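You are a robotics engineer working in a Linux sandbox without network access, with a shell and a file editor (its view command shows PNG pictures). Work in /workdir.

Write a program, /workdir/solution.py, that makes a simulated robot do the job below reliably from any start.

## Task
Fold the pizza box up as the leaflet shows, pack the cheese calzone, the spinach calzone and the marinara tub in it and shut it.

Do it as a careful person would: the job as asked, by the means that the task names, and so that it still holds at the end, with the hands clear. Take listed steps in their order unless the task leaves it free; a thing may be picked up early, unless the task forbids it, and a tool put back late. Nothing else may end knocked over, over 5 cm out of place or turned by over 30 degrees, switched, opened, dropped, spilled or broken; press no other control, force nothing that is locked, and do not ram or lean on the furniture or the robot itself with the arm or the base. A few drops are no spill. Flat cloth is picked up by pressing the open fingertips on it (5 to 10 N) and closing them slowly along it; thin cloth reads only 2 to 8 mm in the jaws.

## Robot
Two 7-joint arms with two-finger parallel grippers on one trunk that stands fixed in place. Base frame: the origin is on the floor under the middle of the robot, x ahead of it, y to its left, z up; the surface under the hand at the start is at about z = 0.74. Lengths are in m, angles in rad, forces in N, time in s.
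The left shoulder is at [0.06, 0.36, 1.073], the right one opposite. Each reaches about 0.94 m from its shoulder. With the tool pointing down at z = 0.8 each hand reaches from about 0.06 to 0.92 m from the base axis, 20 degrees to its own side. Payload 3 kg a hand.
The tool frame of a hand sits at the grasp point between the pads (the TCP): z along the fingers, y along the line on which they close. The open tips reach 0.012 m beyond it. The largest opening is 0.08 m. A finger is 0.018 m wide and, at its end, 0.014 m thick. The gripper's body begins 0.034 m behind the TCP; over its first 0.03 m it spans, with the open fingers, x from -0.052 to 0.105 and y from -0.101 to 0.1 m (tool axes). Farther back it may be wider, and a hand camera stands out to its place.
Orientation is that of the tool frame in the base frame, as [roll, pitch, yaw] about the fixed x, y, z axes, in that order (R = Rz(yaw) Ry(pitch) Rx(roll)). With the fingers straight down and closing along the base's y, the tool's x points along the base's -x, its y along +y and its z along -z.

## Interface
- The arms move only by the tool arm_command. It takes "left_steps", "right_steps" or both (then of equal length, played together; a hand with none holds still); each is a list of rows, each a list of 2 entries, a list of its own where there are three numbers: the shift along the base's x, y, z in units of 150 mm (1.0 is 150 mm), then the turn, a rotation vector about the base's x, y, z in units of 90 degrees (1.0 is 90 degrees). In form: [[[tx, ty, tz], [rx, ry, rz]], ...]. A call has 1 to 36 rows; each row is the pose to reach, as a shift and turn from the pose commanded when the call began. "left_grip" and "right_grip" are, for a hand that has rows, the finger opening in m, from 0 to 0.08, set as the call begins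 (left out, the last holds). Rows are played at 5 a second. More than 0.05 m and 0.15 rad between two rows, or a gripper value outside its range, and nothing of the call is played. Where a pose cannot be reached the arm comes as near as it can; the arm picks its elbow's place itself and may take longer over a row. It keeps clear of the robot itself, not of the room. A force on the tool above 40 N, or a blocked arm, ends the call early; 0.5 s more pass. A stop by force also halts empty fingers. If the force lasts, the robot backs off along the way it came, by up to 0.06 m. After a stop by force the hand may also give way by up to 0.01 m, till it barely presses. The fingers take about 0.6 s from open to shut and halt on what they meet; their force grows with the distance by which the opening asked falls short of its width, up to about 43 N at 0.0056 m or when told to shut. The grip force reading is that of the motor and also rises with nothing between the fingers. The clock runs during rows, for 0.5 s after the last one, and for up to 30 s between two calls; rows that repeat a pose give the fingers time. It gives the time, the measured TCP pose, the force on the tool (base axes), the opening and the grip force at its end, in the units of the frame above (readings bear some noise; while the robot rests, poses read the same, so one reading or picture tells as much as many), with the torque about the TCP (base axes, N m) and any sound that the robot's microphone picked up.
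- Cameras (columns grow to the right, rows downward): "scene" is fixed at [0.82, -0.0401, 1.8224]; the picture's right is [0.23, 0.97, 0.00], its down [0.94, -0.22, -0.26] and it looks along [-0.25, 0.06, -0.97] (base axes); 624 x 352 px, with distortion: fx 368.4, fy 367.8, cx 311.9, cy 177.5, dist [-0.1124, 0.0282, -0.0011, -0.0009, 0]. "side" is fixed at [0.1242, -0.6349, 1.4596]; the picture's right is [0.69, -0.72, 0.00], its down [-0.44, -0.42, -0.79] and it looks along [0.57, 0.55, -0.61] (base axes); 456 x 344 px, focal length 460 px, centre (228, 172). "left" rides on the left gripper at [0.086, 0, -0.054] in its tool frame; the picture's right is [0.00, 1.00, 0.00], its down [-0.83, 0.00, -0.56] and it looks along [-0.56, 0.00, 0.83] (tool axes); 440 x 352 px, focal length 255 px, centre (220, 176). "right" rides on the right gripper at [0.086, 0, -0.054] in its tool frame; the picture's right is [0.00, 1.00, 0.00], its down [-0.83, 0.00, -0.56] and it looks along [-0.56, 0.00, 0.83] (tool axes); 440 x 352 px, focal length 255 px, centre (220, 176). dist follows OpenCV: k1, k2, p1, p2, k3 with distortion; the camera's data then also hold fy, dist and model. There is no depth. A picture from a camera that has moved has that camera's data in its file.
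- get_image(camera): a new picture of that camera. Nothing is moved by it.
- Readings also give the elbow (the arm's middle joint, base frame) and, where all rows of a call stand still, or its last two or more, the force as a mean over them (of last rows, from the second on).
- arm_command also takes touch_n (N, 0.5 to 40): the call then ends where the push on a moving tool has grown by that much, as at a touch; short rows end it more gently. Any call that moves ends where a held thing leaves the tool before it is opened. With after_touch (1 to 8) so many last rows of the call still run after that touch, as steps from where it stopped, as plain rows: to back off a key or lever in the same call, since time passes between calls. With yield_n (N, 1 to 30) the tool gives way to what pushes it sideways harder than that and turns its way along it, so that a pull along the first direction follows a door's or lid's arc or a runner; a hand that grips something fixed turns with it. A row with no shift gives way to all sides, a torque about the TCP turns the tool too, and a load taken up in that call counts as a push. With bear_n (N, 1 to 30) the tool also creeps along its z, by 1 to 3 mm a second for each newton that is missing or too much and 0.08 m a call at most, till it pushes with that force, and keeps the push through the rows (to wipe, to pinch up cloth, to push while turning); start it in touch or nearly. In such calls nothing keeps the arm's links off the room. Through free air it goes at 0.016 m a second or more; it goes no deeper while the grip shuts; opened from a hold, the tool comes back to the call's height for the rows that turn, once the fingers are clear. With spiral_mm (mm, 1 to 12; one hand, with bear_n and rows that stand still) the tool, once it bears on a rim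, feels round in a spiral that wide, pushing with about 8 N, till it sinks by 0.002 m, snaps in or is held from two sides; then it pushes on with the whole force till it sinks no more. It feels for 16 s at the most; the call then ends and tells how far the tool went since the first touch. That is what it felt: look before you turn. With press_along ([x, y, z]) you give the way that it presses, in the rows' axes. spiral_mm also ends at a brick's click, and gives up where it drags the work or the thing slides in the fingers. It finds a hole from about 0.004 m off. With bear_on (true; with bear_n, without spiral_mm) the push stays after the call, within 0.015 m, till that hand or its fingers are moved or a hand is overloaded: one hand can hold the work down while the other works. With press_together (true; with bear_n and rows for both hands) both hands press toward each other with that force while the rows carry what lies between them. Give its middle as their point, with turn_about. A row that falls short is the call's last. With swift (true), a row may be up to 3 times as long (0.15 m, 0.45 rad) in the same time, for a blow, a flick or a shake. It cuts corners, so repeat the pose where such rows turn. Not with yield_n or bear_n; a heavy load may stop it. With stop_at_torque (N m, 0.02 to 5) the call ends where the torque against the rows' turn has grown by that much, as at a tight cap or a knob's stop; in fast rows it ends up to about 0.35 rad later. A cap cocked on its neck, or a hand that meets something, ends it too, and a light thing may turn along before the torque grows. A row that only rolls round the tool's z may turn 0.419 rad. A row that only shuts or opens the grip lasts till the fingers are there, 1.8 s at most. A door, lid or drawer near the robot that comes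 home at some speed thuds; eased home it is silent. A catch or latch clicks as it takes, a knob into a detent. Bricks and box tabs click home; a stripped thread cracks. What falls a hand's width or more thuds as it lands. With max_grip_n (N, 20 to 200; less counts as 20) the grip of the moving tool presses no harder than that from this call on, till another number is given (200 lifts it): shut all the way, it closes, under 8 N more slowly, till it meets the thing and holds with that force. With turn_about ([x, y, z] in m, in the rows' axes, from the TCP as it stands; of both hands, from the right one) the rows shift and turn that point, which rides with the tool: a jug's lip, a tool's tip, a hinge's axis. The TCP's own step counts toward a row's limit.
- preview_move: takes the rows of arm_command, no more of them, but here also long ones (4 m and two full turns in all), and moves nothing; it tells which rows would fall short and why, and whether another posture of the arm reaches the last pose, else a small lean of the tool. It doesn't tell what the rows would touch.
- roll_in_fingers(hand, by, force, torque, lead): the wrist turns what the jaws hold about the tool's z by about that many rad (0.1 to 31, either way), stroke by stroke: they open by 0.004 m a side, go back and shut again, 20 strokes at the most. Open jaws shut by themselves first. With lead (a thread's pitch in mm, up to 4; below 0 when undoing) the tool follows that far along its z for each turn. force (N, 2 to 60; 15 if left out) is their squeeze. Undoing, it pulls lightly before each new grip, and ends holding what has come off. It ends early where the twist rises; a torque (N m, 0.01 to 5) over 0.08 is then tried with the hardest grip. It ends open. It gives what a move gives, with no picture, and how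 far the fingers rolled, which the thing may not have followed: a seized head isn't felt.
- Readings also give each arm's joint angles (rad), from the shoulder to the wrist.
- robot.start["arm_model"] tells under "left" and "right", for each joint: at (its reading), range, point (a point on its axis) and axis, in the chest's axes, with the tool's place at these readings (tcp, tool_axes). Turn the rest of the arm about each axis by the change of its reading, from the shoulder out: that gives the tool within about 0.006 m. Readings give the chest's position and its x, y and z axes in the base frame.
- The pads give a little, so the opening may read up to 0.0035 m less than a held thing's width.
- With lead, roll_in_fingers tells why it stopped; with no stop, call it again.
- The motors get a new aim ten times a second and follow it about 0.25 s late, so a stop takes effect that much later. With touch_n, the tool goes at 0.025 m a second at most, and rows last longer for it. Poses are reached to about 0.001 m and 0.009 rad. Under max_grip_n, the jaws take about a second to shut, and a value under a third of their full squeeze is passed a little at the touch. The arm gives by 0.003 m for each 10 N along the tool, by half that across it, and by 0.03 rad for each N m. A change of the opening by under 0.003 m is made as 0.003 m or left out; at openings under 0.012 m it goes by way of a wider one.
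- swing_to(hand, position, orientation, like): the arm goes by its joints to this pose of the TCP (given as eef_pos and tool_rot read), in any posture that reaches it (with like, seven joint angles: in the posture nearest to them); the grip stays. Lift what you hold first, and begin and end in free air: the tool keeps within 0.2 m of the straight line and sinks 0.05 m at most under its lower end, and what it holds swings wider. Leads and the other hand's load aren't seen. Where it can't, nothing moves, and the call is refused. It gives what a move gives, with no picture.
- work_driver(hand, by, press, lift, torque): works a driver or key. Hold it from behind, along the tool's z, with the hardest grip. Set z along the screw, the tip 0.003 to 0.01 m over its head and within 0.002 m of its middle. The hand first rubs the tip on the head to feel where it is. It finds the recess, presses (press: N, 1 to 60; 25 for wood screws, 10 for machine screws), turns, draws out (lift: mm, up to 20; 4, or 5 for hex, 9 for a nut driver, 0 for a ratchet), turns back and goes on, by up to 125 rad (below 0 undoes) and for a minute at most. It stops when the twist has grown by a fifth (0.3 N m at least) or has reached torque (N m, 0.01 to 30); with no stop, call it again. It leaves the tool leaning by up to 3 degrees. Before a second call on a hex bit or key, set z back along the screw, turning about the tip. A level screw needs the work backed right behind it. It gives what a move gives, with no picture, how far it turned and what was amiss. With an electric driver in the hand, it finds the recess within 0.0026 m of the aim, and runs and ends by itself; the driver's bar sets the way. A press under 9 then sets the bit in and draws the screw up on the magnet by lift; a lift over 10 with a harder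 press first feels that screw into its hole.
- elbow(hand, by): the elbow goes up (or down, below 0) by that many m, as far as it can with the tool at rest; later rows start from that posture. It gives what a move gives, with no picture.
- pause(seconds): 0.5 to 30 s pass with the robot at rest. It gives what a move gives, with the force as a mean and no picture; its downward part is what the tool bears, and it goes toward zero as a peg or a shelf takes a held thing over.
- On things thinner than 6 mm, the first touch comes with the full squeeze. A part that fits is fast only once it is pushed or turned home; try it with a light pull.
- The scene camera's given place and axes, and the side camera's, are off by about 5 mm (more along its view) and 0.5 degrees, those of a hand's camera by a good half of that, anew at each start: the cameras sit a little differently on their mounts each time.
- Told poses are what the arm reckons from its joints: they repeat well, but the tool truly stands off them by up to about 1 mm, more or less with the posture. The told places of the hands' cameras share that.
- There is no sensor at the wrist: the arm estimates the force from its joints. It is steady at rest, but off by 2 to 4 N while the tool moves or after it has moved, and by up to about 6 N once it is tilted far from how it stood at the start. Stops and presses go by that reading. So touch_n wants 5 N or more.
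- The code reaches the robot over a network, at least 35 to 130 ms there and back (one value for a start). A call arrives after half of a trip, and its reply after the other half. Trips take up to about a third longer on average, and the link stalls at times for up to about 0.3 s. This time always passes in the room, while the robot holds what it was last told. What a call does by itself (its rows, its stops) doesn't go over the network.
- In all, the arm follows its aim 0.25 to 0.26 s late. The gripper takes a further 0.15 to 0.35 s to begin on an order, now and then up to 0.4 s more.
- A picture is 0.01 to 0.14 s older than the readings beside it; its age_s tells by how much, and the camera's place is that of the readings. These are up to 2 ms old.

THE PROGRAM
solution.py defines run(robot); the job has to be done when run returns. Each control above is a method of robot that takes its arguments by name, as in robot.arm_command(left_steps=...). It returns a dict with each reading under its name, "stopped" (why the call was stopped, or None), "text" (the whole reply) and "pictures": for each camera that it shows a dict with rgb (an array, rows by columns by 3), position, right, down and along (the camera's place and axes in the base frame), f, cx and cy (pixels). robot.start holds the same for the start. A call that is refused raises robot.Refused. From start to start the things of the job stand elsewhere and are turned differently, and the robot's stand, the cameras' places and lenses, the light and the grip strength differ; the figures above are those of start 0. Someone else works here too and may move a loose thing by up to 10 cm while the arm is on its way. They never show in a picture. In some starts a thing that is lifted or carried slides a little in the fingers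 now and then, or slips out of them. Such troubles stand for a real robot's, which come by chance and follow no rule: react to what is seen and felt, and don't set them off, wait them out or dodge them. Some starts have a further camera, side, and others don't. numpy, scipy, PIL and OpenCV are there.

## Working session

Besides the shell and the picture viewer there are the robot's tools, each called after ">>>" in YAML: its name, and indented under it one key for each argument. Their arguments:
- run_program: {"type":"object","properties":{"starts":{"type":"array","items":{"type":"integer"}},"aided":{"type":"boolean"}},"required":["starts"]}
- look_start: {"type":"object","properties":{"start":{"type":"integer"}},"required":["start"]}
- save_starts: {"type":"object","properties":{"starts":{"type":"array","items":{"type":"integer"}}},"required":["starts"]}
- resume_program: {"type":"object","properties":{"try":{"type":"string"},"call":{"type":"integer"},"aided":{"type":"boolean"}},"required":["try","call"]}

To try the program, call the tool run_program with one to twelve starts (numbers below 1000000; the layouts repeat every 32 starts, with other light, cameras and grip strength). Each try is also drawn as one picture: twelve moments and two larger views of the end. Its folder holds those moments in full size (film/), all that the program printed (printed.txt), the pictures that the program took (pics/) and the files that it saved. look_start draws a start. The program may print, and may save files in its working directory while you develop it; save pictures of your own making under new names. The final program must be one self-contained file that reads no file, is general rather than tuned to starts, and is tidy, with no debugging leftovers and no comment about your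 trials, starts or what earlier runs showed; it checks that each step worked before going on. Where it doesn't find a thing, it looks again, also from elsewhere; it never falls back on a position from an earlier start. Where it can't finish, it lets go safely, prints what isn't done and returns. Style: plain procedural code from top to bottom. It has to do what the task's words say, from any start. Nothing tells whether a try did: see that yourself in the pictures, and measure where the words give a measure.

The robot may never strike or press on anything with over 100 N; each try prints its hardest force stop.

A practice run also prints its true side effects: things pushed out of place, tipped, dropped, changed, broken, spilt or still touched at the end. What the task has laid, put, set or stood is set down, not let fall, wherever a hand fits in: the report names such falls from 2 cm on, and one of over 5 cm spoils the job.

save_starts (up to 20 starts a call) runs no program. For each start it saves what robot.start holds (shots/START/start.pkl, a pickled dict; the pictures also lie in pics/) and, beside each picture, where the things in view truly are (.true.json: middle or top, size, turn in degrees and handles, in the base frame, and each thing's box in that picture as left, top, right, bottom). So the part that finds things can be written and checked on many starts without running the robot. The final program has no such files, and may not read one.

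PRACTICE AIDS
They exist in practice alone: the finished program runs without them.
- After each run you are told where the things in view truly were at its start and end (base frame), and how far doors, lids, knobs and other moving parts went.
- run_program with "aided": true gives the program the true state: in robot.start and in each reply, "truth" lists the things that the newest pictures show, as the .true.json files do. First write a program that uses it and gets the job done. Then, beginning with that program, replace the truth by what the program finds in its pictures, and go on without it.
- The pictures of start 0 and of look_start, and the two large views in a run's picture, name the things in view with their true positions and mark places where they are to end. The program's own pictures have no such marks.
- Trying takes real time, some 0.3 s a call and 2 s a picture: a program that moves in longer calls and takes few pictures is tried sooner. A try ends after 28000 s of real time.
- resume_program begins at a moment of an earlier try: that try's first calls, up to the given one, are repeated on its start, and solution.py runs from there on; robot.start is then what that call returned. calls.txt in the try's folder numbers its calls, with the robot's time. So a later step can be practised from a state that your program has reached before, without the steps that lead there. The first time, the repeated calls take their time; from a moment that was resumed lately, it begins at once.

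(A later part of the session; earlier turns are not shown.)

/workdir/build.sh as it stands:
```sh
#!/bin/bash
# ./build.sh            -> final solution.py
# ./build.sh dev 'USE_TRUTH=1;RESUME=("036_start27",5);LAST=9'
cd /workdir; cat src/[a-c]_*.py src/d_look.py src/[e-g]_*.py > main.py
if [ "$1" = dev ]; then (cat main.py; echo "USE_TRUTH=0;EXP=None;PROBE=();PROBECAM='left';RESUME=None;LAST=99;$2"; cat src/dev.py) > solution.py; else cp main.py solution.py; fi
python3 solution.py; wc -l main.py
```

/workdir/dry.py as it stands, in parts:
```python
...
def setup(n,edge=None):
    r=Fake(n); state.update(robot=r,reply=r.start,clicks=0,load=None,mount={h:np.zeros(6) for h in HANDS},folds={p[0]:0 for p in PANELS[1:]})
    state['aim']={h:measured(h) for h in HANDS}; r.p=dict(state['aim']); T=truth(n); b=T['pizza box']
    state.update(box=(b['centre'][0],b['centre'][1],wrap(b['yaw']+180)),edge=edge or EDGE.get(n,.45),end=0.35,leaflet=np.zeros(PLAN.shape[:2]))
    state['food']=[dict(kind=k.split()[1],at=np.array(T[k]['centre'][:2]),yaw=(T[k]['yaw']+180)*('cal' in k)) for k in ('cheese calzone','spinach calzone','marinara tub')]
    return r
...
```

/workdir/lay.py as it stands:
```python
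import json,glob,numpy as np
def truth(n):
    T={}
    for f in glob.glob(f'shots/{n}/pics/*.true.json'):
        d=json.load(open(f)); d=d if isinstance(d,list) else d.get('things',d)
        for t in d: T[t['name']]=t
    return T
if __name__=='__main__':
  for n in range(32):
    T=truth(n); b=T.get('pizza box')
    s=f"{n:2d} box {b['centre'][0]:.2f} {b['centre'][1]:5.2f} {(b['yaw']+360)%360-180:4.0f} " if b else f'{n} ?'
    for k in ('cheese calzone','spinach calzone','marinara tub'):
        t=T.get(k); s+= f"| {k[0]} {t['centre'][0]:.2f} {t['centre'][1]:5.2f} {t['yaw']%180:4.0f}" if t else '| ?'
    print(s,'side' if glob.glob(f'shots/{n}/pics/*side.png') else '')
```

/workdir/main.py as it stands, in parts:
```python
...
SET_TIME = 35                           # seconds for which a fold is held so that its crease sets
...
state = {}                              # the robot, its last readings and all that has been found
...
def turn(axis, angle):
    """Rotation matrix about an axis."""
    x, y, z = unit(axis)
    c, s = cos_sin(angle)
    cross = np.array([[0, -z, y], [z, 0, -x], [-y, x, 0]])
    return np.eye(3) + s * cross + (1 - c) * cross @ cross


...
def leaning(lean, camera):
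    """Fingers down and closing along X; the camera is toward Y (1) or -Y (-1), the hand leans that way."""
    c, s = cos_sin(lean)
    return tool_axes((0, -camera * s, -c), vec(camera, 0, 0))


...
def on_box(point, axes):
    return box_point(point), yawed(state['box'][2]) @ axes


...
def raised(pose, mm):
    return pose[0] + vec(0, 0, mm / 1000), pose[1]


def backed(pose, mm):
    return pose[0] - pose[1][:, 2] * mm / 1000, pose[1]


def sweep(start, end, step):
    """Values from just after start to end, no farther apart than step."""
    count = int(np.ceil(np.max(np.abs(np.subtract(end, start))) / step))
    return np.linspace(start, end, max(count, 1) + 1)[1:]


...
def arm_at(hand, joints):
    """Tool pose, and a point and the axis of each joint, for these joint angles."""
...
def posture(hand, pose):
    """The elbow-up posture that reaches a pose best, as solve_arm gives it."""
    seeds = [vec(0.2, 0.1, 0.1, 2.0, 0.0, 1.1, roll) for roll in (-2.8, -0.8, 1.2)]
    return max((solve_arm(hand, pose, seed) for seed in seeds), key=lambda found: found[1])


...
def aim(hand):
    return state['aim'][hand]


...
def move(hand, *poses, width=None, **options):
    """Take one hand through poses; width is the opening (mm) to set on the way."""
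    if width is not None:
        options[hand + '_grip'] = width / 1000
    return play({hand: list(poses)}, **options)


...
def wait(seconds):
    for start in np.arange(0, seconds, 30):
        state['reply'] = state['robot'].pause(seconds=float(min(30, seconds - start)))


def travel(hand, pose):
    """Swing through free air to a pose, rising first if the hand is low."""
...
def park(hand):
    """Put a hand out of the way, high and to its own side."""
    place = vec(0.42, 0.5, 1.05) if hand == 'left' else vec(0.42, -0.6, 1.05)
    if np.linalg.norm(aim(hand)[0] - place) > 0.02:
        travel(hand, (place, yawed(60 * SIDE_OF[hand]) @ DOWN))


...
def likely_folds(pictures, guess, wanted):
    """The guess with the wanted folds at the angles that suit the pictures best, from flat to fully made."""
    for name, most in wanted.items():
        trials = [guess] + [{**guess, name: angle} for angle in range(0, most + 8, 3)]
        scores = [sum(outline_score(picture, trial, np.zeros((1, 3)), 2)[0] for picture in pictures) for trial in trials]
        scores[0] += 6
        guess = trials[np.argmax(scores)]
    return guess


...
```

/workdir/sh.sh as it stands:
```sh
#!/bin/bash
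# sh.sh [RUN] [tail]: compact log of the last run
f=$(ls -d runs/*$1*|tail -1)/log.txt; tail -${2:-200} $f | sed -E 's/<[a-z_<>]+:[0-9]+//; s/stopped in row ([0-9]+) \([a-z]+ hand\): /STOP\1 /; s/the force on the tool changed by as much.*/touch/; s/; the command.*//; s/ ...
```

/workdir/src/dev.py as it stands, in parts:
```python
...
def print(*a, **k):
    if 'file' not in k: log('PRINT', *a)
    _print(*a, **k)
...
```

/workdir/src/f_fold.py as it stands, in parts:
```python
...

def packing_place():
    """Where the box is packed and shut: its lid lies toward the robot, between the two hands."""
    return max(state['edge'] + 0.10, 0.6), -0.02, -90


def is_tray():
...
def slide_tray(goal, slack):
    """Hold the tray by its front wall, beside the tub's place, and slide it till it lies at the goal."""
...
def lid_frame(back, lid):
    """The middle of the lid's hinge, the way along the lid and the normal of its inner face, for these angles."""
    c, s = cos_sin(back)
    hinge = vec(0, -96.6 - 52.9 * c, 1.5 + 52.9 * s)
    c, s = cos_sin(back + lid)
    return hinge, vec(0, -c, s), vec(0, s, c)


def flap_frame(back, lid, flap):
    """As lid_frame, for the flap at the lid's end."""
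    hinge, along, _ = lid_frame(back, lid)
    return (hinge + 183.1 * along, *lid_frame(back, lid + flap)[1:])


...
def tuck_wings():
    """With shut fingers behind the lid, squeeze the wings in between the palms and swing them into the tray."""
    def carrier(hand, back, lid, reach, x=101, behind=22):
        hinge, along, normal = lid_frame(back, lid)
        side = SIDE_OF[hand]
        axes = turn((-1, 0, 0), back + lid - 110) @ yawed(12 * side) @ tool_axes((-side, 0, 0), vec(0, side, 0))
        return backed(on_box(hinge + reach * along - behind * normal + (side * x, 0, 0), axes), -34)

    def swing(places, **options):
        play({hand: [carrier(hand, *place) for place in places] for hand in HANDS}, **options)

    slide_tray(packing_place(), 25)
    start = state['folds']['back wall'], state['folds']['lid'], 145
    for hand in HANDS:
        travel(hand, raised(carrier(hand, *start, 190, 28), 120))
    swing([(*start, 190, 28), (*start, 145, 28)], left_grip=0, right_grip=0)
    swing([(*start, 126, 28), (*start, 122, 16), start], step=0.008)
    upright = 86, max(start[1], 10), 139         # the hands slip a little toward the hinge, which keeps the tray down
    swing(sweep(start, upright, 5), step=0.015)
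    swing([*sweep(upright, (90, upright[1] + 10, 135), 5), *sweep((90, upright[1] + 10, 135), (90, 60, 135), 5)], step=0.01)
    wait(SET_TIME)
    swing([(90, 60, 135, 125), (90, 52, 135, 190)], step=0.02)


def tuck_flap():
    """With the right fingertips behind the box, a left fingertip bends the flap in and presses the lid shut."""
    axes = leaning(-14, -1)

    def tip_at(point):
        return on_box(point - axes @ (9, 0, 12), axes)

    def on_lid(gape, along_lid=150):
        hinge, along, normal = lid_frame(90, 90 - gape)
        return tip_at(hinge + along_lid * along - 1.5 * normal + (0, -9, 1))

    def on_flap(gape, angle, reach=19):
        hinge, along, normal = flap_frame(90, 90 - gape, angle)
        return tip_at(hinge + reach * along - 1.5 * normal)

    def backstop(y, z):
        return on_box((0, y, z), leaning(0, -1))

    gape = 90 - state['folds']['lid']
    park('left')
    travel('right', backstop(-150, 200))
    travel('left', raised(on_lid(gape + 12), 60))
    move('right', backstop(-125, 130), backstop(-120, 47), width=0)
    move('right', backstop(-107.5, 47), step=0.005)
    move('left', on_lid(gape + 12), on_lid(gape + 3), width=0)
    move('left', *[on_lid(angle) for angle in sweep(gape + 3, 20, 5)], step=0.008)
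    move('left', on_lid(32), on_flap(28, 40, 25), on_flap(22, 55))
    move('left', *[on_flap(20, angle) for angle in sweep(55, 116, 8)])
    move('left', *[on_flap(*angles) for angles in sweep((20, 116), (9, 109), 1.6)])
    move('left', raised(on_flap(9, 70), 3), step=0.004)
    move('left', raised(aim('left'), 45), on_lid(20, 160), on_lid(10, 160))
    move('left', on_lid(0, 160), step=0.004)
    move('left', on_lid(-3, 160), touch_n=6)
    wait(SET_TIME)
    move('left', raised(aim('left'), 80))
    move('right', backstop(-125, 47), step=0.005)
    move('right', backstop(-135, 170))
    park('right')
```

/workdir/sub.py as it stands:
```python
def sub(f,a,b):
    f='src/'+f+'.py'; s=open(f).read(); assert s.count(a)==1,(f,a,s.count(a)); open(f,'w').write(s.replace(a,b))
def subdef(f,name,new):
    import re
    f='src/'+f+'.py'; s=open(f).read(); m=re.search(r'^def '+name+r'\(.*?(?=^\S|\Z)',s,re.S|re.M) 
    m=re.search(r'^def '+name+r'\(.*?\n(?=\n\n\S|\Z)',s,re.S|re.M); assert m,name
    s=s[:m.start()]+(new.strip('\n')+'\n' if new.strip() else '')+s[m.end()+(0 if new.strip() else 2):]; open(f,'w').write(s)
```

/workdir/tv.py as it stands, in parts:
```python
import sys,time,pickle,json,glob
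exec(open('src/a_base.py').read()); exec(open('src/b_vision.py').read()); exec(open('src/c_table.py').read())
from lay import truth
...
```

>>> resume_program:
  try: "045_start27"
  call: 722
  aided: true

```text
start 27: the program ran to its end; ended at 1653 s after 59 calls; force stops 0; side effects: none; picture: runs/053_start27/film.png
truly, at the start (base frame, m): pizza box middle [0.569, -0.17, 0.741], turned -179.0 degrees; cheese calzone middle [0.502, 0.194, 0.753], turned 73.0 degrees; pizza box inside top [0.569, -0.172, 0.743], turned -179.0 degrees; spinach calzone middle [0.688, 0.154, 0.753], turned 103.0 degrees; marinara tub middle [0.771, 0.033, 0.754], turned 139.0 degrees; pizza box right side middle [0.451, -0.172, 0.741], turned to -0.0 degrees (shut 90.0, open 0.0); pizza box right back ear middle [0.452, -0.294, 0.741], turned to 0.0 degrees (shut 90.0, open 0.0); pizza box back wall middle [0.571, -0.293, 0.741], turned to -0.0 degrees (shut 90.0, open 0.0); pizza box right front ear middle [0.45, -0.049, 0.741], turned to -0.0 degrees (shut 90.0, open 0.0); pizza box front wall middle [0.568, -0.047, 0.741], turned to -0.0 degrees (shut 90.0, open 0.0); pizza box left side middle [0.687, -0.169, 0.741], turned to 0.0 degrees (shut 90.0, open 0.0); pizza box left back ear middle [0.689, -0.291, 0.741], turned to 0.0 degrees (shut 90.0, open 0.0); pizza box lid middle [0.572, -0.411, 0.741], turned to 0.0 degrees (shut 90.0, open 0.0); pizza box right lid wing middle [0.464, -0.416, 0.741], turned to 0.0 degrees (shut 90.0, open 0.0); pizza box wall top middle [0.567, -0.017, 0.741], turned to -0.0 degrees (shut 90.0, open 0.0); pizza box inner wall middle [0.567, 0.012, 0.741], turned to -0.0 degrees (shut 90.0, open 0.0)
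truly, at the end (base frame, m): pizza box middle [0.612, -0.038, 0.741], turned 90.0 degrees; cheese calzone middle [0.515, 0.286, 0.753], turned 71.0 degrees; marinara tub middle [0.662, -0.043, 0.757], turned 140.0 degrees
truly, parts that move: pizza box right side turns from 90 (shut) to 0 (open) degrees: -0 at the start, -0 to 89.1 on the way, 89.1 at the end; pizza box right back ear turns from 90 (shut) to 0 (open) degrees: 0 at the start, 0 to 89.7 on the way, 89.6 at the end; pizza box back wall turns from 90 (shut) to 0 (open) degrees: -0 at the start, -0 to 90.1 on the way, 89.8 at the end; pizza box right front ear turns from 90 (shut) to 0 (open) degrees: -0 at the start, -0 to -0 on the way, -0 at the end; pizza box front wall turns from 90 (shut) to 0 (open) degrees: -0 at the start, -0 to 89.5 on the way, 89.5 at the end; pizza box left side turns from 90 (shut) to 0 (open) degrees: 0 at the start, 0 to 89.1 on the way, 89.1 at the end; pizza box left back ear turns from 90 (shut) to 0 (open) degrees: 0 at the start, 0 to 89.7 on the way, 89.6 at the end; pizza box lid turns from 90 (shut) to 0 (open) degrees: 0 at the start, -0.2 to 58 on the way, 57.8 at the end
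Setback: it found no way there; nothing moved
Setback: it found no way there; nothing moved
Setback: it found no way there; nothing moved
Not done: tuck the flap in and shut the lid
```

```bash
cd /workdir; ./sh.sh | grep -v -E 'travel:|withdraw:'
```

```text
==== STEP 14 call 723 t=1515.2 cpu=0: tuck the wings into the box 
[726] swing:1406 L(-111.7 -286.7 59.8) F(0.9 2.7 0.9) op0/25 R(111.6 -286.1 60.5) F(2.2 -0 -2.6) op0/25
 -> {rW: 54.8, lW: 55.8, lid flap: 60.5, rBE: 83, lBE: 83, back wall: 27.1, r side: 89.1, l side: 89.1, inner wall: 89.4, wall top: 89.8} (-5.2 -0.6 1.3)
[728] swing:1406 L(-69 -283.2 65.9) F(-2.1 2.5 0) op0/24.7 R(68.8 -283.2 65.2) F(6.8 -0.6 -3) op0/25.4
 -> {rW: 87.7, lW: 94.3} (-4.3 1.5 1.3)
[730] swing:1406 L(-68.6 -115 192.9) F(-0.1 0.5 0.7) op0/25 R(68.2 -114.3 193) F(2.7 0.2 -2.6) op0/25.3
 -> {rW: 90.6, lid: 10.5, rBE: 89.1, lBE: 89.1, back wall: 82.7} (0.3 10.7 1.3)
[732] swing:1406 L(-68.6 3.6 145) F(-1.8 2.9 1.4) op0/24.8 R(68.2 4.2 145.5) F(4.5 0.1 0.6) op0/25.5
 -> {lW: 96.9, lid: 58, back wall: 90.1} (4.3 10.8 2.3)
[736] swing:1406 L(-156.9 -9.8 158.1) F(2.1 1.3 -0.7) op0/25 R(156.6 -10.2 158.9) F(1.6 2.2 -2.3) op0/24.8
 -> {lW: 87.2, rW: 87.2} (4.3 10.8 2.3)
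[742] view:329 L(2.2 -13.9 417.7) F(1.4 2.4 3.2) op80/0
FIT [1, 2] share 0.86 at (611.7 -40.5 -90.2) err (1.5 -2.5 -0.2) {back wall: (90, 89.8), lid: (57, 57.8)} TRUE {}
==== STEP 15 call 748 t=1591.8 cpu=3: tuck the flap in and shut the lid 
PRINT Setback: it found no way there; nothing moved
FIT [3, 4] share 0.81 at (608 -40.5 -90.3) err (-2.2 -2.5 -0.3) {lid: (53, 57.8), lid flap: (61, 60.5), back wall: (94, 89.8)} TRUE {}
PRINT Setback: it found no way there; nothing moved
FIT [5, 6] share 0.79 at (607.8 -40.5 -90.2) err (-2.4 -2.5 -0.2) {lid: (53, 57.8), lid flap: (61, 60.5), back wall: (94, 89.8)} TRUE {}
PRINT Setback: it found no way there; nothing moved
PRINT Not done: tuck the flap in and shut the lid
```

```bash
cd /workdir; ./sh.sh | grep -A8 'STEP 15'; cat > t2.py <<'E'
exec(open('dry.py').read().split("if __name__")[0])
r=setup(27,.45); state['box']=(0.612,-0.04,-90)
for ax in (leaning(-14,-1),leaning(14,1)):
  for pt in ((0,20,230),(0,20,170),(0,100,145),(0,90,75),(0,60,66)):
    p=on_box(pt,ax); q,room=posture('left',p); pts=arm_at('left',q)[1]; print(pt,np.round(q,2),round(room,2),'elbow',np.round(pts[3],2),'wrist',np.round(pts[5],2),np.round(pts[6],2))
for ax in (leaning(0,-1),leaning(15,-1),leaning(25,-1)):
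  for pt in ((0,-150,200),(0,-107,47)):
    p=on_box(pt,ax); q,room=posture('right',p); pts=arm_at('right',q)[1]; print('R',pt,np.round(q,2),round(room,2),'elbow',np.round(pts[3],2),'wrist',np.round(pts[5],2),np.round(pts[6],2))
E
python3 t2.py; grep -n "backstop\|swing" old/stageK.py | head
```

```text
==== STEP 15 call 748 t=1591.8 cpu=3: tuck the flap in and shut the lid 
[749] travel:258 SW L(-540 -193.3 310.2) F(0.6 1.6 1.2) op80/0
[750] travel:258 SW R(0 -150.2 199.4) F(0.8 -0.8 -1.6) op0/24.8
[751] REFUSED swing_to [travel:258, tuck_flap:1442] it found no way there; nothing moved
PRINT Setback: it found no way there; nothing moved
[752] withdraw:1469 L(-539.5 -193.1 310.2) F(-0.6 2.4 -0.6) op80/0.1
[753] withdraw:1469 R(0.3 -150.2 199.5) F(0.8 -0.9 -1.5) op0/24.8
[754] withdraw:1472 R(0.1 -150.4 279.8) F(-0.4 -2.3 -2.3) op0/24.9
[755] travel:258 SW R(559.7 -189.8 310) F(0.7 -0.4 -1.6) op0/25.5
(0, 20, 230) [0.5  0.71 0.11 1.26 0.07 1.38 0.57] 1.02 elbow [0.29 0.22 1.26] wrist [0.61 0.01 1.19] [ 0.66 -0.04  1.07]
(0, 20, 170) [0.51 0.77 0.1  1.32 0.07 1.27 0.56] 0.96 elbow [0.3  0.22 1.24] wrist [0.61 0.01 1.13] [ 0.66 -0.04  1.01]
(0, 100, 145) [0.49 1.22 0.08 0.56 0.04 1.57 0.52] -0.0 elbow [0.34 0.2  1.1 ] wrist [0.68 0.01 1.1 ] [ 0.73 -0.04  0.98]
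(0, 90, 75) [0.51 1.24 0.05 0.7  0.07 1.41 0.51] 0.48 elbow [0.34 0.2  1.1 ] wrist [0.68 0.   1.03] [ 0.73 -0.04  0.91]
(0, 60, 66) [0.51 1.07 0.06 1.05 0.08 1.24 0.51] 0.66 elbow [0.33 0.2  1.15] wrist [0.65 0.   1.03] [ 0.7  -0.04  0.9 ]
(0, 20, 230) [ 0.35  0.73  0.33  1.26 -0.08  1.38 -2.5 ] 1.0 elbow [0.3  0.24 1.26] wrist [0.61 0.01 1.19] [ 0.66 -0.04  1.07]
(0, 20, 170) [ 0.35  0.79  0.32  1.31 -0.09  1.27 -2.5 ] 0.94 elbow [0.31 0.24 1.24] wrist [0.61 0.01 1.13] [ 0.66 -0.04  1.01]
(0, 100, 145) [ 0.47  1.3   0.18  0.43 -0.05  1.63 -2.6 ] -0.0 elbow [0.34 0.2  1.08] wrist [0.69 0.01 1.1 ] [ 0.73 -0.04  0.98]
(0, 90, 75) [ 0.45  1.25  0.19  0.7  -0.06  1.41 -2.6 ] 0.48 elbow [0.35 0.2  1.1 ] wrist [0.68 0.01 1.03] [ 0.73 -0.04  0.91]
(0, 60, 66) [ 0.43  1.08  0.2   1.05 -0.06  1.24 -2.57] 0.65 elbow [0.34 0.21 1.15] wrist [0.65 0.01 1.02] [ 0.7  -0.04  0.9 ]
R (0, -150, 200) [ 0.38  0.09  0.29  2.33 -0.04  0.72  0.7 ] 0.71 elbow [ 0.15 -0.3   1.38] wrist [ 0.39 -0.1   1.15] [ 0.46 -0.04  1.04]
R (0, -107, 47) [ 0.47  0.51  0.13  2.2  -0.16  0.43  0.73] 0.83 elbow [ 0.26 -0.25  1.31] wrist [ 0.44 -0.1   0.99] [ 0.51 -0.04  0.89]
R (0, -150, 200) [ 0.36  0.04  0.32  2.46 -0.4   0.47  1.02] 0.58 elbow [ 0.14 -0.3   1.39] wrist [ 0.36 -0.11  1.13] [ 0.44 -0.04  1.04]
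R (0, -107, 47) [ 1.18  0.57 -0.45  2.32  0.38  0.13  0.44] 0.7 elbow [ 0.18 -0.16  1.3 ] wrist [ 0.37 -0.08  0.97] [ 0.48 -0.04  0.88]
R (0, -150, 200) [ 0.11  0.03  0.55  2.5  -0.83  0.38  1.4 ] 0.54 elbow [ 0.14 -0.31  1.39] wrist [ 0.36 -0.13  1.12] [ 0.42 -0.04  1.03]
R (0, -107, 47) [ 1.43  0.7  -0.57  2.29  0.99 -0.01  0.02] 0.56 elbow [ 0.14 -0.11  1.27] wrist [ 0.34 -0.04  0.94] [ 0.46 -0.04  0.88]
6:    swing('right',W([120,-150,200],Rb)); swing('left',W([-100,110,230],Rf))
```

```bash
cd /workdir; cat > /tmp/e.py <<'E'
from sub import *
subdef('f_fold','packing_place','''
def packing_place():
    """Where the box is packed and shut: its lid lies toward the robot, between the two hands."""
    return max(state['edge'] + 0.10, 0.58), 0, -90
''')
subdef('f_fold','tuck_flap','''
def tuck_flap():
    """With the right fingertips behind the box, a left fingertip bends the flap in and presses the lid shut."""
    x, axes = -58, leaning(-14, -1)

    def tip_at(point):
        return on_box(point + (x, 0, 0) - axes @ (9, 0, 12), axes)

    def on_lid(gape, reach=150):
        hinge, along, normal = lid_frame(90, 90 - gape)
        return tip_at(hinge + reach * along - 1.5 * normal + (0, -9, 1))

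    def on_flap(gape, angle, reach=19):
        hinge, along, normal = flap_frame(90, 90 - gape, angle)
        return tip_at(hinge + reach * along - 1.5 * normal)

    def backstop(y, z, aside=0):
        return on_box((x + aside, y, z), leaning(0, -1))

    gape = 180 - state['folds']['back wall'] - state['folds']['lid']
    park('right')
    travel('left', raised(on_lid(gape + 12), 40))
    travel('right', backstop(-150, 200, 200))
    move('right', backstop(-130, 130), backstop(-122, 47), width=0)
    move('right', backstop(-107.5, 47), step=0.005)
    move('left', on_lid(gape + 12), on_lid(gape + 3), width=0)
    move('left', *[on_lid(angle) for angle in sweep(gape + 3, 20, 5)], step=0.008)
    move('left', on_lid(32), on_flap(28, 40, 25), on_flap(22, 55))
    move('left', *[on_flap(20, angle) for angle in sweep(55, 116, 8)])
    move('left', *[on_flap(*angles) for angles in sweep((20, 116), (9, 109), 1.6)])
    move('left', raised(on_flap(9, 70), 3), step=0.004)
    move('left', raised(aim('left'), 45), on_lid(20, 160), on_lid(10, 160))
    move('left', on_lid(0, 160), step=0.004)
    move('left', on_lid(-3, 160), touch_n=6)
    wait(SET_TIME)
    move('left', raised(aim('left'), 80))
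    move('right', backstop(-125, 47), step=0.005)
    move('right', backstop(-135, 130), backstop(-150, 200, 200))
    park('right')
''')
sub('f_fold',"slide_tray(packing_place(), 25)","slide_tray(packing_place(), 15)")
sub('b_vision',"range(0, most + 8, 3)","range(0, min(most + 8, 92), 3)")
E
PYTHONPATH=. python3 /tmp/e.py; python3 - <<'E'
import pickle
s=pickle.load(open('/workdir/runs/053_start27/step15.pkl','rb')); print(s['n'],s['t'],s['folds'])
E
./build.sh dev 'RESUME=["053_start27",15];LAST=15;PROBECAM="scene";PROBE=("tuck_flap",)'; tail -3 runs/053_start27/calls.txt; grep -n '1591.8' runs/053_start27/calls.txt
```

```text
748 1591.8 {'front wall': np.float64(89.63548975088739), 'wall top': 89, 'inner wall': 90, 'back wall': np.float64(89.65854634456483), 'lid': np.float64(57.12234930558143), 'lid flap': np.float64(62.34441211694245), 'right side': np.float64(91.38490583137859), 'right lid wing': 87, 'right back ear': 90, 'right front ear': 90, 'left side': np.float64(90.10799517635097), 'left lid wing': 87, 'left back ear': 90, 'left front ear': 90}
1562 main.py
776 1648.8 s arm_command
777 1649.7 s arm_command
778 1653.3 s swing_to
748:748 1591.8 s pause
```

>>> resume_program:
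  try: "053_start27"
  call: 748
  aided: true

```text
start 27: the program ran to its end; ended at 1672 s after 43 calls; force stops 0; side effects: none; picture: runs/054_start27/film.png
truly, at the start (base frame, m): pizza box middle [0.569, -0.17, 0.741], turned -179.0 degrees; cheese calzone middle [0.502, 0.194, 0.753], turned 73.0 degrees; pizza box inside top [0.569, -0.172, 0.743], turned -179.0 degrees; spinach calzone middle [0.688, 0.154, 0.753], turned 103.0 degrees; marinara tub middle [0.771, 0.033, 0.754], turned 139.0 degrees; pizza box right side middle [0.451, -0.172, 0.741], turned to -0.0 degrees (shut 90.0, open 0.0); pizza box right back ear middle [0.452, -0.294, 0.741], turned to 0.0 degrees (shut 90.0, open 0.0); pizza box back wall middle [0.571, -0.293, 0.741], turned to -0.0 degrees (shut 90.0, open 0.0); pizza box right front ear middle [0.45, -0.049, 0.741], turned to -0.0 degrees (shut 90.0, open 0.0); pizza box front wall middle [0.568, -0.047, 0.741], turned to -0.0 degrees (shut 90.0, open 0.0); pizza box left side middle [0.687, -0.169, 0.741], turned to 0.0 degrees (shut 90.0, open 0.0); pizza box left back ear middle [0.689, -0.291, 0.741], turned to 0.0 degrees (shut 90.0, open 0.0); pizza box lid middle [0.572, -0.411, 0.741], turned to 0.0 degrees (shut 90.0, open 0.0); pizza box right lid wing middle [0.464, -0.416, 0.741], turned to 0.0 degrees (shut 90.0, open 0.0); pizza box wall top middle [0.567, -0.017, 0.741], turned to -0.0 degrees (shut 90.0, open 0.0); pizza box inner wall middle [0.567, 0.012, 0.741], turned to -0.0 degrees (shut 90.0, open 0.0)
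truly, at the end (base frame, m): pizza box middle [0.612, -0.038, 0.741], turned 90.0 degrees; cheese calzone middle [0.515, 0.286, 0.753], turned 71.0 degrees; marinara tub middle [0.662, -0.043, 0.757], turned 140.0 degrees
truly, parts that move: pizza box right side turns from 90 (shut) to 0 (open) degrees: -0 at the start, -0 to 89.1 on the way, 89.1 at the end; pizza box right back ear turns from 90 (shut) to 0 (open) degrees: 0 at the start, 0 to 89.7 on the way, 89.6 at the end; pizza box back wall turns from 90 (shut) to 0 (open) degrees: -0 at the start, -0 to 90.1 on the way, 89.8 at the end; pizza box right front ear turns from 90 (shut) to 0 (open) degrees: -0 at the start, -0 to -0 on the way, -0 at the end; pizza box front wall turns from 90 (shut) to 0 (open) degrees: -0 at the start, -0 to 89.5 on the way, 89.5 at the end; pizza box left side turns from 90 (shut) to 0 (open) degrees: 0 at the start, 0 to 89.1 on the way, 89.1 at the end; pizza box left back ear turns from 90 (shut) to 0 (open) degrees: 0 at the start, 0 to 89.7 on the way, 89.6 at the end; pizza box lid turns from 90 (shut) to 0 (open) degrees: 0 at the start, -0.2 to 58 on the way, 57.8 at the end
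Setback: the right hand fell short
Setback: the right hand fell short
Setback: the right hand fell short
Not done: tuck the flap in and shut the lid
```

```bash
cd /workdir; ./sh.sh | grep -v -E 'withdraw:'
```

```text
==== STEP 15 call 749 t=1592.8 cpu=0: tuck the flap in and shut the lid 
[750] travel:258 SW L(-57.5 10.6 212.5) F(-1 2.4 0.1) op80/0
[751] travel:258 SW R(141.8 -149.9 200.4) F(1.3 -0.1 -0.6) op0/24.9
[752] tuck_flap:1443 R(1.5 -136.8 150.3) F(1.5 -2.2 -0.7) op0/24.9 r hand out of reach, approached as far as the arm can: row 5 (row 5: the arm would meet the other arm; short by 0.028 m and 0.
 -> {lid flap: 60.5, lid: 57.8, back wall: 89.8, rW: 87.2, lBE: 89.6, rBE: 89.6, lW: 87.2, wall top: 89.7, r side: 89.1, l side: 89.1, inner wall: 89.5} (-2.5 -1.5 0.2)
PRINT Setback: the r hand fell short
[758] travel:258 SW L(-539.8 -193.3 310.2) F(0.3 2.3 2.1) op80/0
[759] travel:258 SW R(560.5 -189.9 309.8) F(0.1 -0.5 -1.1) op0/25.4
[760] travel:258 SW L(2.7 -14.2 417.5) F(1.5 2.1 1.7) op80/0.2
[763] travel:258 SW L(-119.7 -32.8 396.3) F(-0.4 2 1.9) op80/0.1
FIT [1, 2] share 0.84 at (612 -40.6 -90.2) err (1.8 -2.6 -0.2) {lid: (57, 57.8), lid flap: (61, 60.5), back wall: (90, 89.8)} TRUE {}
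[766] travel:258 SW L(-57.7 10.6 212.5) F(-1.8 0.7 0.5) op80/0.1
[767] travel:258 SW R(141.7 -150.1 200.2) F(1.3 0.1 -1.3) op0/25.1
[768] tuck_flap:1443 R(1.7 -136.4 150.6) F(1.3 -0.5 -0.6) op0/25.2 r hand out of reach, approached as far as the arm can: row 5 (row 5: the arm would meet the other arm; short by 0.028 m and 0.
 -> {front wall: 89.5} (-2.5 -1.8 0.2)
PRINT Setback: the r hand fell short
[774] travel:258 SW L(-539.7 -194.5 309.8) F(-1 2.4 1.7) op80/0.1
[775] travel:258 SW R(560.3 -190.1 309.9) F(-1.3 0.9 -2) op0/25.3
[776] travel:258 SW L(2.6 -15 417.4) F(-0.2 0.9 1.5) op80/0
[779] travel:258 SW L(-119.7 -32.9 395.9) F(-0.3 2.7 2.2) op80/0.1
FIT [3, 4] share 0.91 at (611.8 -40.6 -90.3) err (1.6 -2.6 -0.3) {lid: (57, 57.8), lid flap: (62, 60.5), back wall: (90, 89.8)} TRUE {}
[782] travel:258 SW L(-58.1 11.1 211.7) F(-0.7 1.3 0.9) op80/0.2
[783] travel:258 SW R(142 -150.2 200.3) F(0.9 -2.6 -0.6) op0/25.3
[784] tuck_flap:1443 R(3.1 -136.1 150.6) F(1.6 -0.8 -1) op0/25 r hand out of reach, approached as far as the arm can: row 5 (row 5: the arm would meet the other arm; short by 0.03 m and 0
 -> {} (-2.6 -1.6 0.3)
PRINT Setback: the r hand fell short
[790] travel:258 SW L(-540 -194.9 310.2) F(-1.2 1.4 2.6) op80/0
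[791] travel:258 SW R(560.4 -189.2 309.5) F(0 -0.7 -0.1) op0/25
PRINT Not done: tuck the flap in and shut the lid
```

```bash
cd /workdir; sed -n 1,16p old/stageK.py | cut -c1-220; cat > t2.py <<'E'
exec(open('dry.py').read().split("if __name__")[0])
r=setup(27,.45); state['box']=(0.612,-0.04,-90)
def segd(a,b,c,d):
    t=np.linspace(0,1,22)[:,None]; P=a+t*(b-a); Q=c+t*(d-c); return np.linalg.norm(P[:,None]-Q[None],axis=2).min()
def dist(pl,pr):
    A={h:arm_at(h,posture(h,p)[0])[1] for h,p in (('left',pl),('right',pr))}
    for h,p in (('left',pl),('right',pr)): A[h]=np.vstack([A[h],backed(p,207)[0],backed(p,100)[0]])
    S=((1,3),(3,5),(5,7),(7,8))
    return np.round(min((segd(A['left'][i],A['left'][j],A['right'][k],A['right'][l]),i,k) for i,j in S for k,l in S),3)
L=leaning(-14,-1)
print('blocked',dist(on_box((-58,10,212),L),on_box((1.5,-137,150),leaning(0,-1))))
print('refused',dist(on_box((0,10,232),L),on_box((0,-150,200),leaning(0,-1))))
for xl,xr,sl,sr,br in ((-58,-58,0,0,0),(-45,0,0,0,0),(-45,0,0,10,10),(-45,0,10,10,10),(-45,0,0,0,15),(-45,0,15,0,15)):
    Ll=turn((0,-1,0),sl)@L; R=turn((0,1,0),sr)@leaning(br,-1)
    print((xl,xr,sl,sr,br),[dist(on_box((xl,y,z),Ll),on_box((xr,-107,47),R))[0] for y,z in ((10,212),(30,150),(45,120),(100,145),(90,75),(60,66))])
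E
python3 t2.py
```

```text
def run(robot):
    init(robot); rebox((0.555,-0.031),-90); S['only']=('lid','wall'); S['both']=1
    H=('left','right'); SD={'left':-1,'right':1}
    play({h:[PU(SD[h],89,68,140),PU(SD[h],89,30,190)] for h in H})
    Rb=lean(0,-1); Rf=lean(12,1)
    swing('right',W([120,-150,200],Rb)); swing('left',W([-100,110,230],Rf))
    play({'right':[W([30,-125,130],Rb),W([30,-120,47],Rb)]}); move('right',W([30,-108,47],Rb),step=0.005)
    def tip(Y,z,X=-30): return W(A([X,Y,z])-12*Rf[:,2]+9*Rf[:,0],Rf)
    def top(th,sl): H,s,n=lidf(90,90-th); p=H+sl*s-1.5*n; return tip(p[1]-9,p[2]-1+2)
    def fl(th,f,r=19):
        H,s,n=lidf(90,90-th); c,si=cs(f); d=c*s+si*n; m=c*n-si*s; p=H+183.1*s+r*d-1.5*m; return tip(p[1],p[2])
    h='left'
    play({h:[top(48,150),top(37,150)]}); look(h); play({h:[top(x,150) for x in (30,25,20)]},step=0.008); look(h)
    play({h:[top(32,150),fl(28,40,25),fl(22,55)]}); look(h)
    play({h:[fl(20,f) for f in np.linspace(60,114,8)]}); look(h); look('side')
    play({h:[fl(th,114-(20-th)*0.6) for th in np.linspace(20,9,8)]}); look(h); look('side')
blocked [0.17 3.   5.  ]
refused [0.12 3.   5.  ]
(-58, -58, 0, 0, 0) [np.float64(0.152), np.float64(0.161), np.float64(0.149), np.float64(0.177), np.float64(0.137), np.float64(0.124)]
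(-45, 0, 0, 0, 0) [np.float64(0.158), np.float64(0.167), np.float64(0.172), np.float64(0.203), np.float64(0.169), np.float64(0.155)]
(-45, 0, 0, 10, 10) [np.float64(0.204), np.float64(0.207), np.float64(0.214), np.float64(0.247), np.float64(0.217), np.float64(0.204)]
(-45, 0, 10, 10, 10) [np.float64(0.211), np.float64(0.213), np.float64(0.22), np.float64(0.264), np.float64(0.235), np.float64(0.22)]
(-45, 0, 0, 0, 15) [np.float64(0.209), np.float64(0.212), np.float64(0.208), np.float64(0.231), np.float64(0.201), np.float64(0.19)]
(-45, 0, 15, 0, 15) [np.float64(0.215), np.float64(0.218), np.float64(0.223), np.float64(0.255), np.float64(0.225), np.float64(0.21)]
```

```bash
cd /workdir; cat > /tmp/e.py <<'E'
from sub import *
subdef('f_fold','tuck_flap','''
def tuck_flap():
    """With the right fingertips behind the box, a left fingertip bends the flap in and presses the lid shut."""
    axes = leaning(-14, -1)

    def tip_at(point):
        return on_box(point + (-50, 0, 0) - axes @ (9, 0, 12), axes)

    def on_lid(gape, reach=150):
        hinge, along, normal = lid_frame(90, 90 - gape)
        return tip_at(hinge + reach * along - 1.5 * normal + (0, -9, 1))

    def on_flap(gape, angle, reach=19):
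        hinge, along, normal = flap_frame(90, 90 - gape, angle)
        return tip_at(hinge + reach * along - 1.5 * normal)

    def backstop(y, z):
        return on_box((-6, y, z), leaning(17, -1))

    gape = 180 - state['folds']['back wall'] - state['folds']['lid']
    park('left')
    travel('right', backstop(-160, 200))
    move('right', backstop(-135, 130), backstop(-125, 47), width=80)
    move('right', backstop(-110.5, 47), step=0.005)
    hover = raised(on_lid(gape + 12), 40)
    travel('left', (hover[0] + (0, 0.08, 0.02), hover[1]))
    move('left', hover, on_lid(gape + 12), on_lid(gape + 3), width=0)
    move('left', *[on_lid(angle) for angle in sweep(gape + 3, 20, 5)], step=0.008)
    move('left', on_lid(32), on_flap(28, 40, 25), on_flap(22, 55))
    move('left', *[on_flap(20, angle) for angle in sweep(55, 116, 8)])
    move('left', *[on_flap(*angles) for angles in sweep((20, 116), (9, 109), 1.6)])
    move('left', raised(on_flap(9, 70), 3), step=0.004)
    move('left', raised(aim('left'), 45), on_lid(20, 160), on_lid(10, 160))
    move('left', on_lid(0, 160), step=0.004)
    move('left', on_lid(-3, 160), touch_n=6)
    wait(SET_TIME)
    move('left', raised(aim('left'), 80), (hover[0] + (0, 0.15, 0), hover[1]))
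    park('left')
    move('right', backstop(-125, 47), step=0.005)
    move('right', backstop(-150, 170))
''')
E
PYTHONPATH=. python3 /tmp/e.py; ./build.sh dev 'RESUME=["053_start27",15];LAST=15;PROBECAM="scene";PROBE=("tuck_flap",)'
```

```text
1563 main.py
```

>>> resume_program:
  try: "053_start27"
  call: 748
  aided: true

```text
start 27: the program ran to its end; ended at 1831 s after 121 calls; force stops 0; side effects: none; picture: runs/055_start27/film.png
truly, at the start (base frame, m): pizza box middle [0.569, -0.17, 0.741], turned -179.0 degrees; cheese calzone middle [0.502, 0.194, 0.753], turned 73.0 degrees; pizza box inside top [0.569, -0.172, 0.743], turned -179.0 degrees; spinach calzone middle [0.688, 0.154, 0.753], turned 103.0 degrees; marinara tub middle [0.771, 0.033, 0.754], turned 139.0 degrees; pizza box right side middle [0.451, -0.172, 0.741], turned to -0.0 degrees (shut 90.0, open 0.0); pizza box right back ear middle [0.452, -0.294, 0.741], turned to 0.0 degrees (shut 90.0, open 0.0); pizza box back wall middle [0.571, -0.293, 0.741], turned to -0.0 degrees (shut 90.0, open 0.0); pizza box right front ear middle [0.45, -0.049, 0.741], turned to -0.0 degrees (shut 90.0, open 0.0); pizza box front wall middle [0.568, -0.047, 0.741], turned to -0.0 degrees (shut 90.0, open 0.0); pizza box left side middle [0.687, -0.169, 0.741], turned to 0.0 degrees (shut 90.0, open 0.0); pizza box left back ear middle [0.689, -0.291, 0.741], turned to 0.0 degrees (shut 90.0, open 0.0); pizza box lid middle [0.572, -0.411, 0.741], turned to 0.0 degrees (shut 90.0, open 0.0); pizza box right lid wing middle [0.464, -0.416, 0.741], turned to 0.0 degrees (shut 90.0, open 0.0); pizza box wall top middle [0.567, -0.017, 0.741], turned to -0.0 degrees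 (shut 90.0, open 0.0); pizza box inner wall middle [0.567, 0.012, 0.741], turned to -0.0 degrees (shut 90.0, open 0.0)
truly, at the end (base frame, m): pizza box middle [0.633, 0.018, 0.741], turned 64.0 degrees; cheese calzone middle [0.515, 0.286, 0.753], turned 71.0 degrees; pizza box inside top [0.632, 0.019, 0.743], turned 64.0 degrees; spinach calzone middle [0.592, -0.012, 0.756], turned -24.0 degrees; marinara tub middle [0.677, -0.009, 0.757], turned 115.0 degrees; pizza box right lid wing middle [0.477, 0.199, 0.814], turned to 67.5 degrees (shut 90.0, open 0.0); pizza box lid flap middle [0.364, 0.149, 0.866], turned to 71.0 degrees (shut 90.0, open 0.0)
truly, parts that move: pizza box right side turns from 90 (shut) to 0 (open) degrees: -0 at the start, -0 to 89.1 on the way, 89.1 at the end; pizza box right back ear turns from 90 (shut) to 0 (open) degrees: 0 at the start, 0 to 86.3 on the way, 68.8 at the end; pizza box back wall turns from 90 (shut) to 0 (open) degrees: -0 at the start, -0 to 90.4 on the way, 5.8 at the end; pizza box right front ear turns from 90 (shut) to 0 (open) degrees: -0 at the start, -0 to -0 on the way, -0 at the end; pizza box front wall turns from 90 (shut) to 0 (open) degrees: -0 at the start, -0 to 89.5 on the way, 89.5 at the end; pizza box left side turns from 90 (shut) to 0 (open) degrees: 0 at the start, 0 to 91.5 on the way, 91.4 at the end; pizza box left back ear turns from 90 (shut) to 0 (open) degrees: 0 at the start, 0 to 107.3 on the way, 82.7 at the end; pizza box lid turns from 90 (shut) to 0 (open) degrees: 0 at the start, 0 to 71.5 on the way, 26.4 at the end
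Setback: the lid flap has not stayed folded
Setback: the lid flap has not stayed folded
Setback: the box is not to be seen
Not done: tuck the flap in and shut the lid
```

```bash
cd /workdir; ./sh.sh | grep -v -E 'withdraw:|travel:' | head -50
```

```text
==== STEP 15 call 749 t=1592.8 cpu=0: tuck the flap in and shut the lid 
[752] tuck_flap:1442 R(-6.1 -125.3 46.9) F(0.2 -2.6 -0.7) op79.6/0.1
 -> {back wall: 89.8, lid: 57.8, rW: 87.2, r side: 89.1, lW: 87.2, l side: 89.1, inner wall: 89.5, wall top: 89.7, front wall: 89.5, lid flap: 60.5} (-2.5 -1.5 0.2)
[754] tuck_flap:1443 R(-5.7 -110.4 46.9) F(1.3 -3.6 -0.9) op79.6/0
 -> {} (-2.5 -1.5 0.2)
[757] tuck_flap:1446 L(-49.7 26.5 155.4) F(2.5 2.9 0.7) op0/25
 -> {} (-2.5 -1.5 0.2)
[759] tuck_flap:1447 L(-48.7 45.7 117.3) F(-1.4 2.1 3.3) op0/24.8
 -> {lid: 71.5} (-2.5 0.5 -0.8)
[761] tuck_flap:1448 L(-48.6 101.5 123.6) F(0.6 0.9 3) op0/24.9
 -> {} (-2.5 0.5 -0.8)
[763] tuck_flap:1449 L(-48.9 86.3 106.7) F(-0.1 3.4 3.5) op0/24.9
 -> {back wall: 84.6, lid flap: 103.7, lid: 68} (-2.5 0.5 0.2)
[765] tuck_flap:1450 L(-49.1 93.9 73.5) F(0.6 2.9 2.5) op0/25.1
 -> {lid flap: 81.7} (-2.5 1.5 0.2)
[767] tuck_flap:1451 L(-48.7 106.1 78.9) F(1.8 2 1.4) op0/24.8
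 -> {lid flap: 65.7} (-2.5 1.5 0.2)
[769] tuck_flap:1452 L(-49 63.2 95.5) F(-0 3.4 3.5) op0/24.4
 -> {back wall: 82, lid flap: 111.9, lid: 58.9} (-2.5 2.5 0.2)
[771] tuck_flap:1453 L(-49.5 66.7 68.3) F(0.3 6.7 3.2) op0/24.4
 -> {back wall: 82.9, lid flap: 114, lid: 61.9} (-2.5 1.5 0.2)
[773] tuck_flap:1454 L(-49.7 66.5 58.7) F(0.7 6.2 4.4) op0/25.1
 -> {lid flap: 119.5, lid: 64.6} (-2.5 1.5 0.2)
[777] tuck_flap:1456 L(-199.4 9.3 211.8) F(-0.6 1.6 0.9) op0/25
 -> {back wall: 71.2, lid: 46.8, rW: 67.8, lW: 65.8, lid flap: 71.4} (-2.5 11.5 0.2)
[780] tuck_flap:1458 R(-6.1 -124.3 47.7) F(0.9 0 -0.7) op79.6/0
 -> {back wall: 63.1} (-2.5 11.5 0.2)
[782] tuck_flap:1459 R(-5.9 -149.3 170.3) F(0.1 -0.5 -1) op79.6/0.1
 -> {lid: 40.6, back wall: 48.4, rBE: 86.3, lBE: 86.3} (-2.5 11.5 0.2)
[787] view:329 L(2.7 -14.8 417.4) F(0.6 1.2 -0.1) op79.8/0.2
FIT [1, 2] share 0.71 at (624.6 -47 -87.2) err (2.4 -4.9 -0.2) {lid: (85, 37.7), lid flap: (66, 71), back wall: (91, 45.6)} TRUE {rW: 67.6, lW: 65.7}
PRINT Setback: the lid flap has not stayed folded
FIT [3, 4] share 0.73 at (624.5 -46.9 -87.3) err (2.3 -4.8 -0.3) {lid: (85, 37.7), lid flap: (67, 71), back wall: (93, 45.6)} TRUE {rW: 67.6, lW: 65.7}
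[804] tuck_flap:1442 R(-8.3 -122.8 59.7) F(4.9 -2.6 26.2) op79/0
 -> {lBE: 79.8, l side: 91.5, back wall: 3.5, rBE: 69, lid: 26.6} (-62.6 3.9 -28.7)
[806] tuck_flap:1443 R(-7.7 -110.5 58.8) F(5.5 -9.9 27) op79/0
 -> {lBE: 106.1, back wall: 5.5} (-64.4 7 -28.7)
[809] tuck_flap:1446 L(-50.1 55.4 79.6) F(1 2.6 2) op0/25.1 R(-8.1 -109.2 58.7) F(3.1 -7.7 25.7) op79.4/0
 -> {lBE: 107.1} (-65.4 8 -28.7)
[811] tuck_flap:1447 L(-50.3 46.7 117.3) F(1.6 1.2 1.9) op0/25 R(-8.2 -109 58.7) F(2.6 -6.7 25) op79.4/0.1
 -> {} (-65.4 8 -28.7)
[813] tuck_flap:1448 L(-49.5 101.8 122.5) F(-0.6 2.8 0) op0/24.8 R(-8.9 -109.1 58.6) F(2.1 -6.5 25) op79.6/0
 -> {} (-65.3 9 -28.7)
[815] tuck_flap:1449 L(-49.4 86.9 106.9) F(-0.7 1.1 0.8) op0/25.3 R(-9 -108.9 58.6) F(1.7 -5.9 24.7) op79.6/0
 -> {} (-65.3 9 -28.7)
[817] tuck_flap:1450 L(-50.2 94.8 72.4) F(0.3 2.1 1.5) op0/24.8 R(-9.1 -108.8 58.6) F(1.5 -5.6 24.7) op79.6/0
 -> {} (-65.3 9 -28.7)
[819] tuck_flap:1451 L(-49.8 106.3 78.4) F(0.5 1.2 0.7) op0/24.9 R(-9.1 -108.7 58.6) F(1.3 -5.6 24.6) op79.6/0
 -> {} (-65.3 9 -28.7)
[821] tuck_flap:1452 L(-49.5 63.7 93.6) F(-0.1 1.4 0) op0/24.7 R(-9.3 -108.8 58.6) F(1.1 -5.3 24.3) op79.8/0
```

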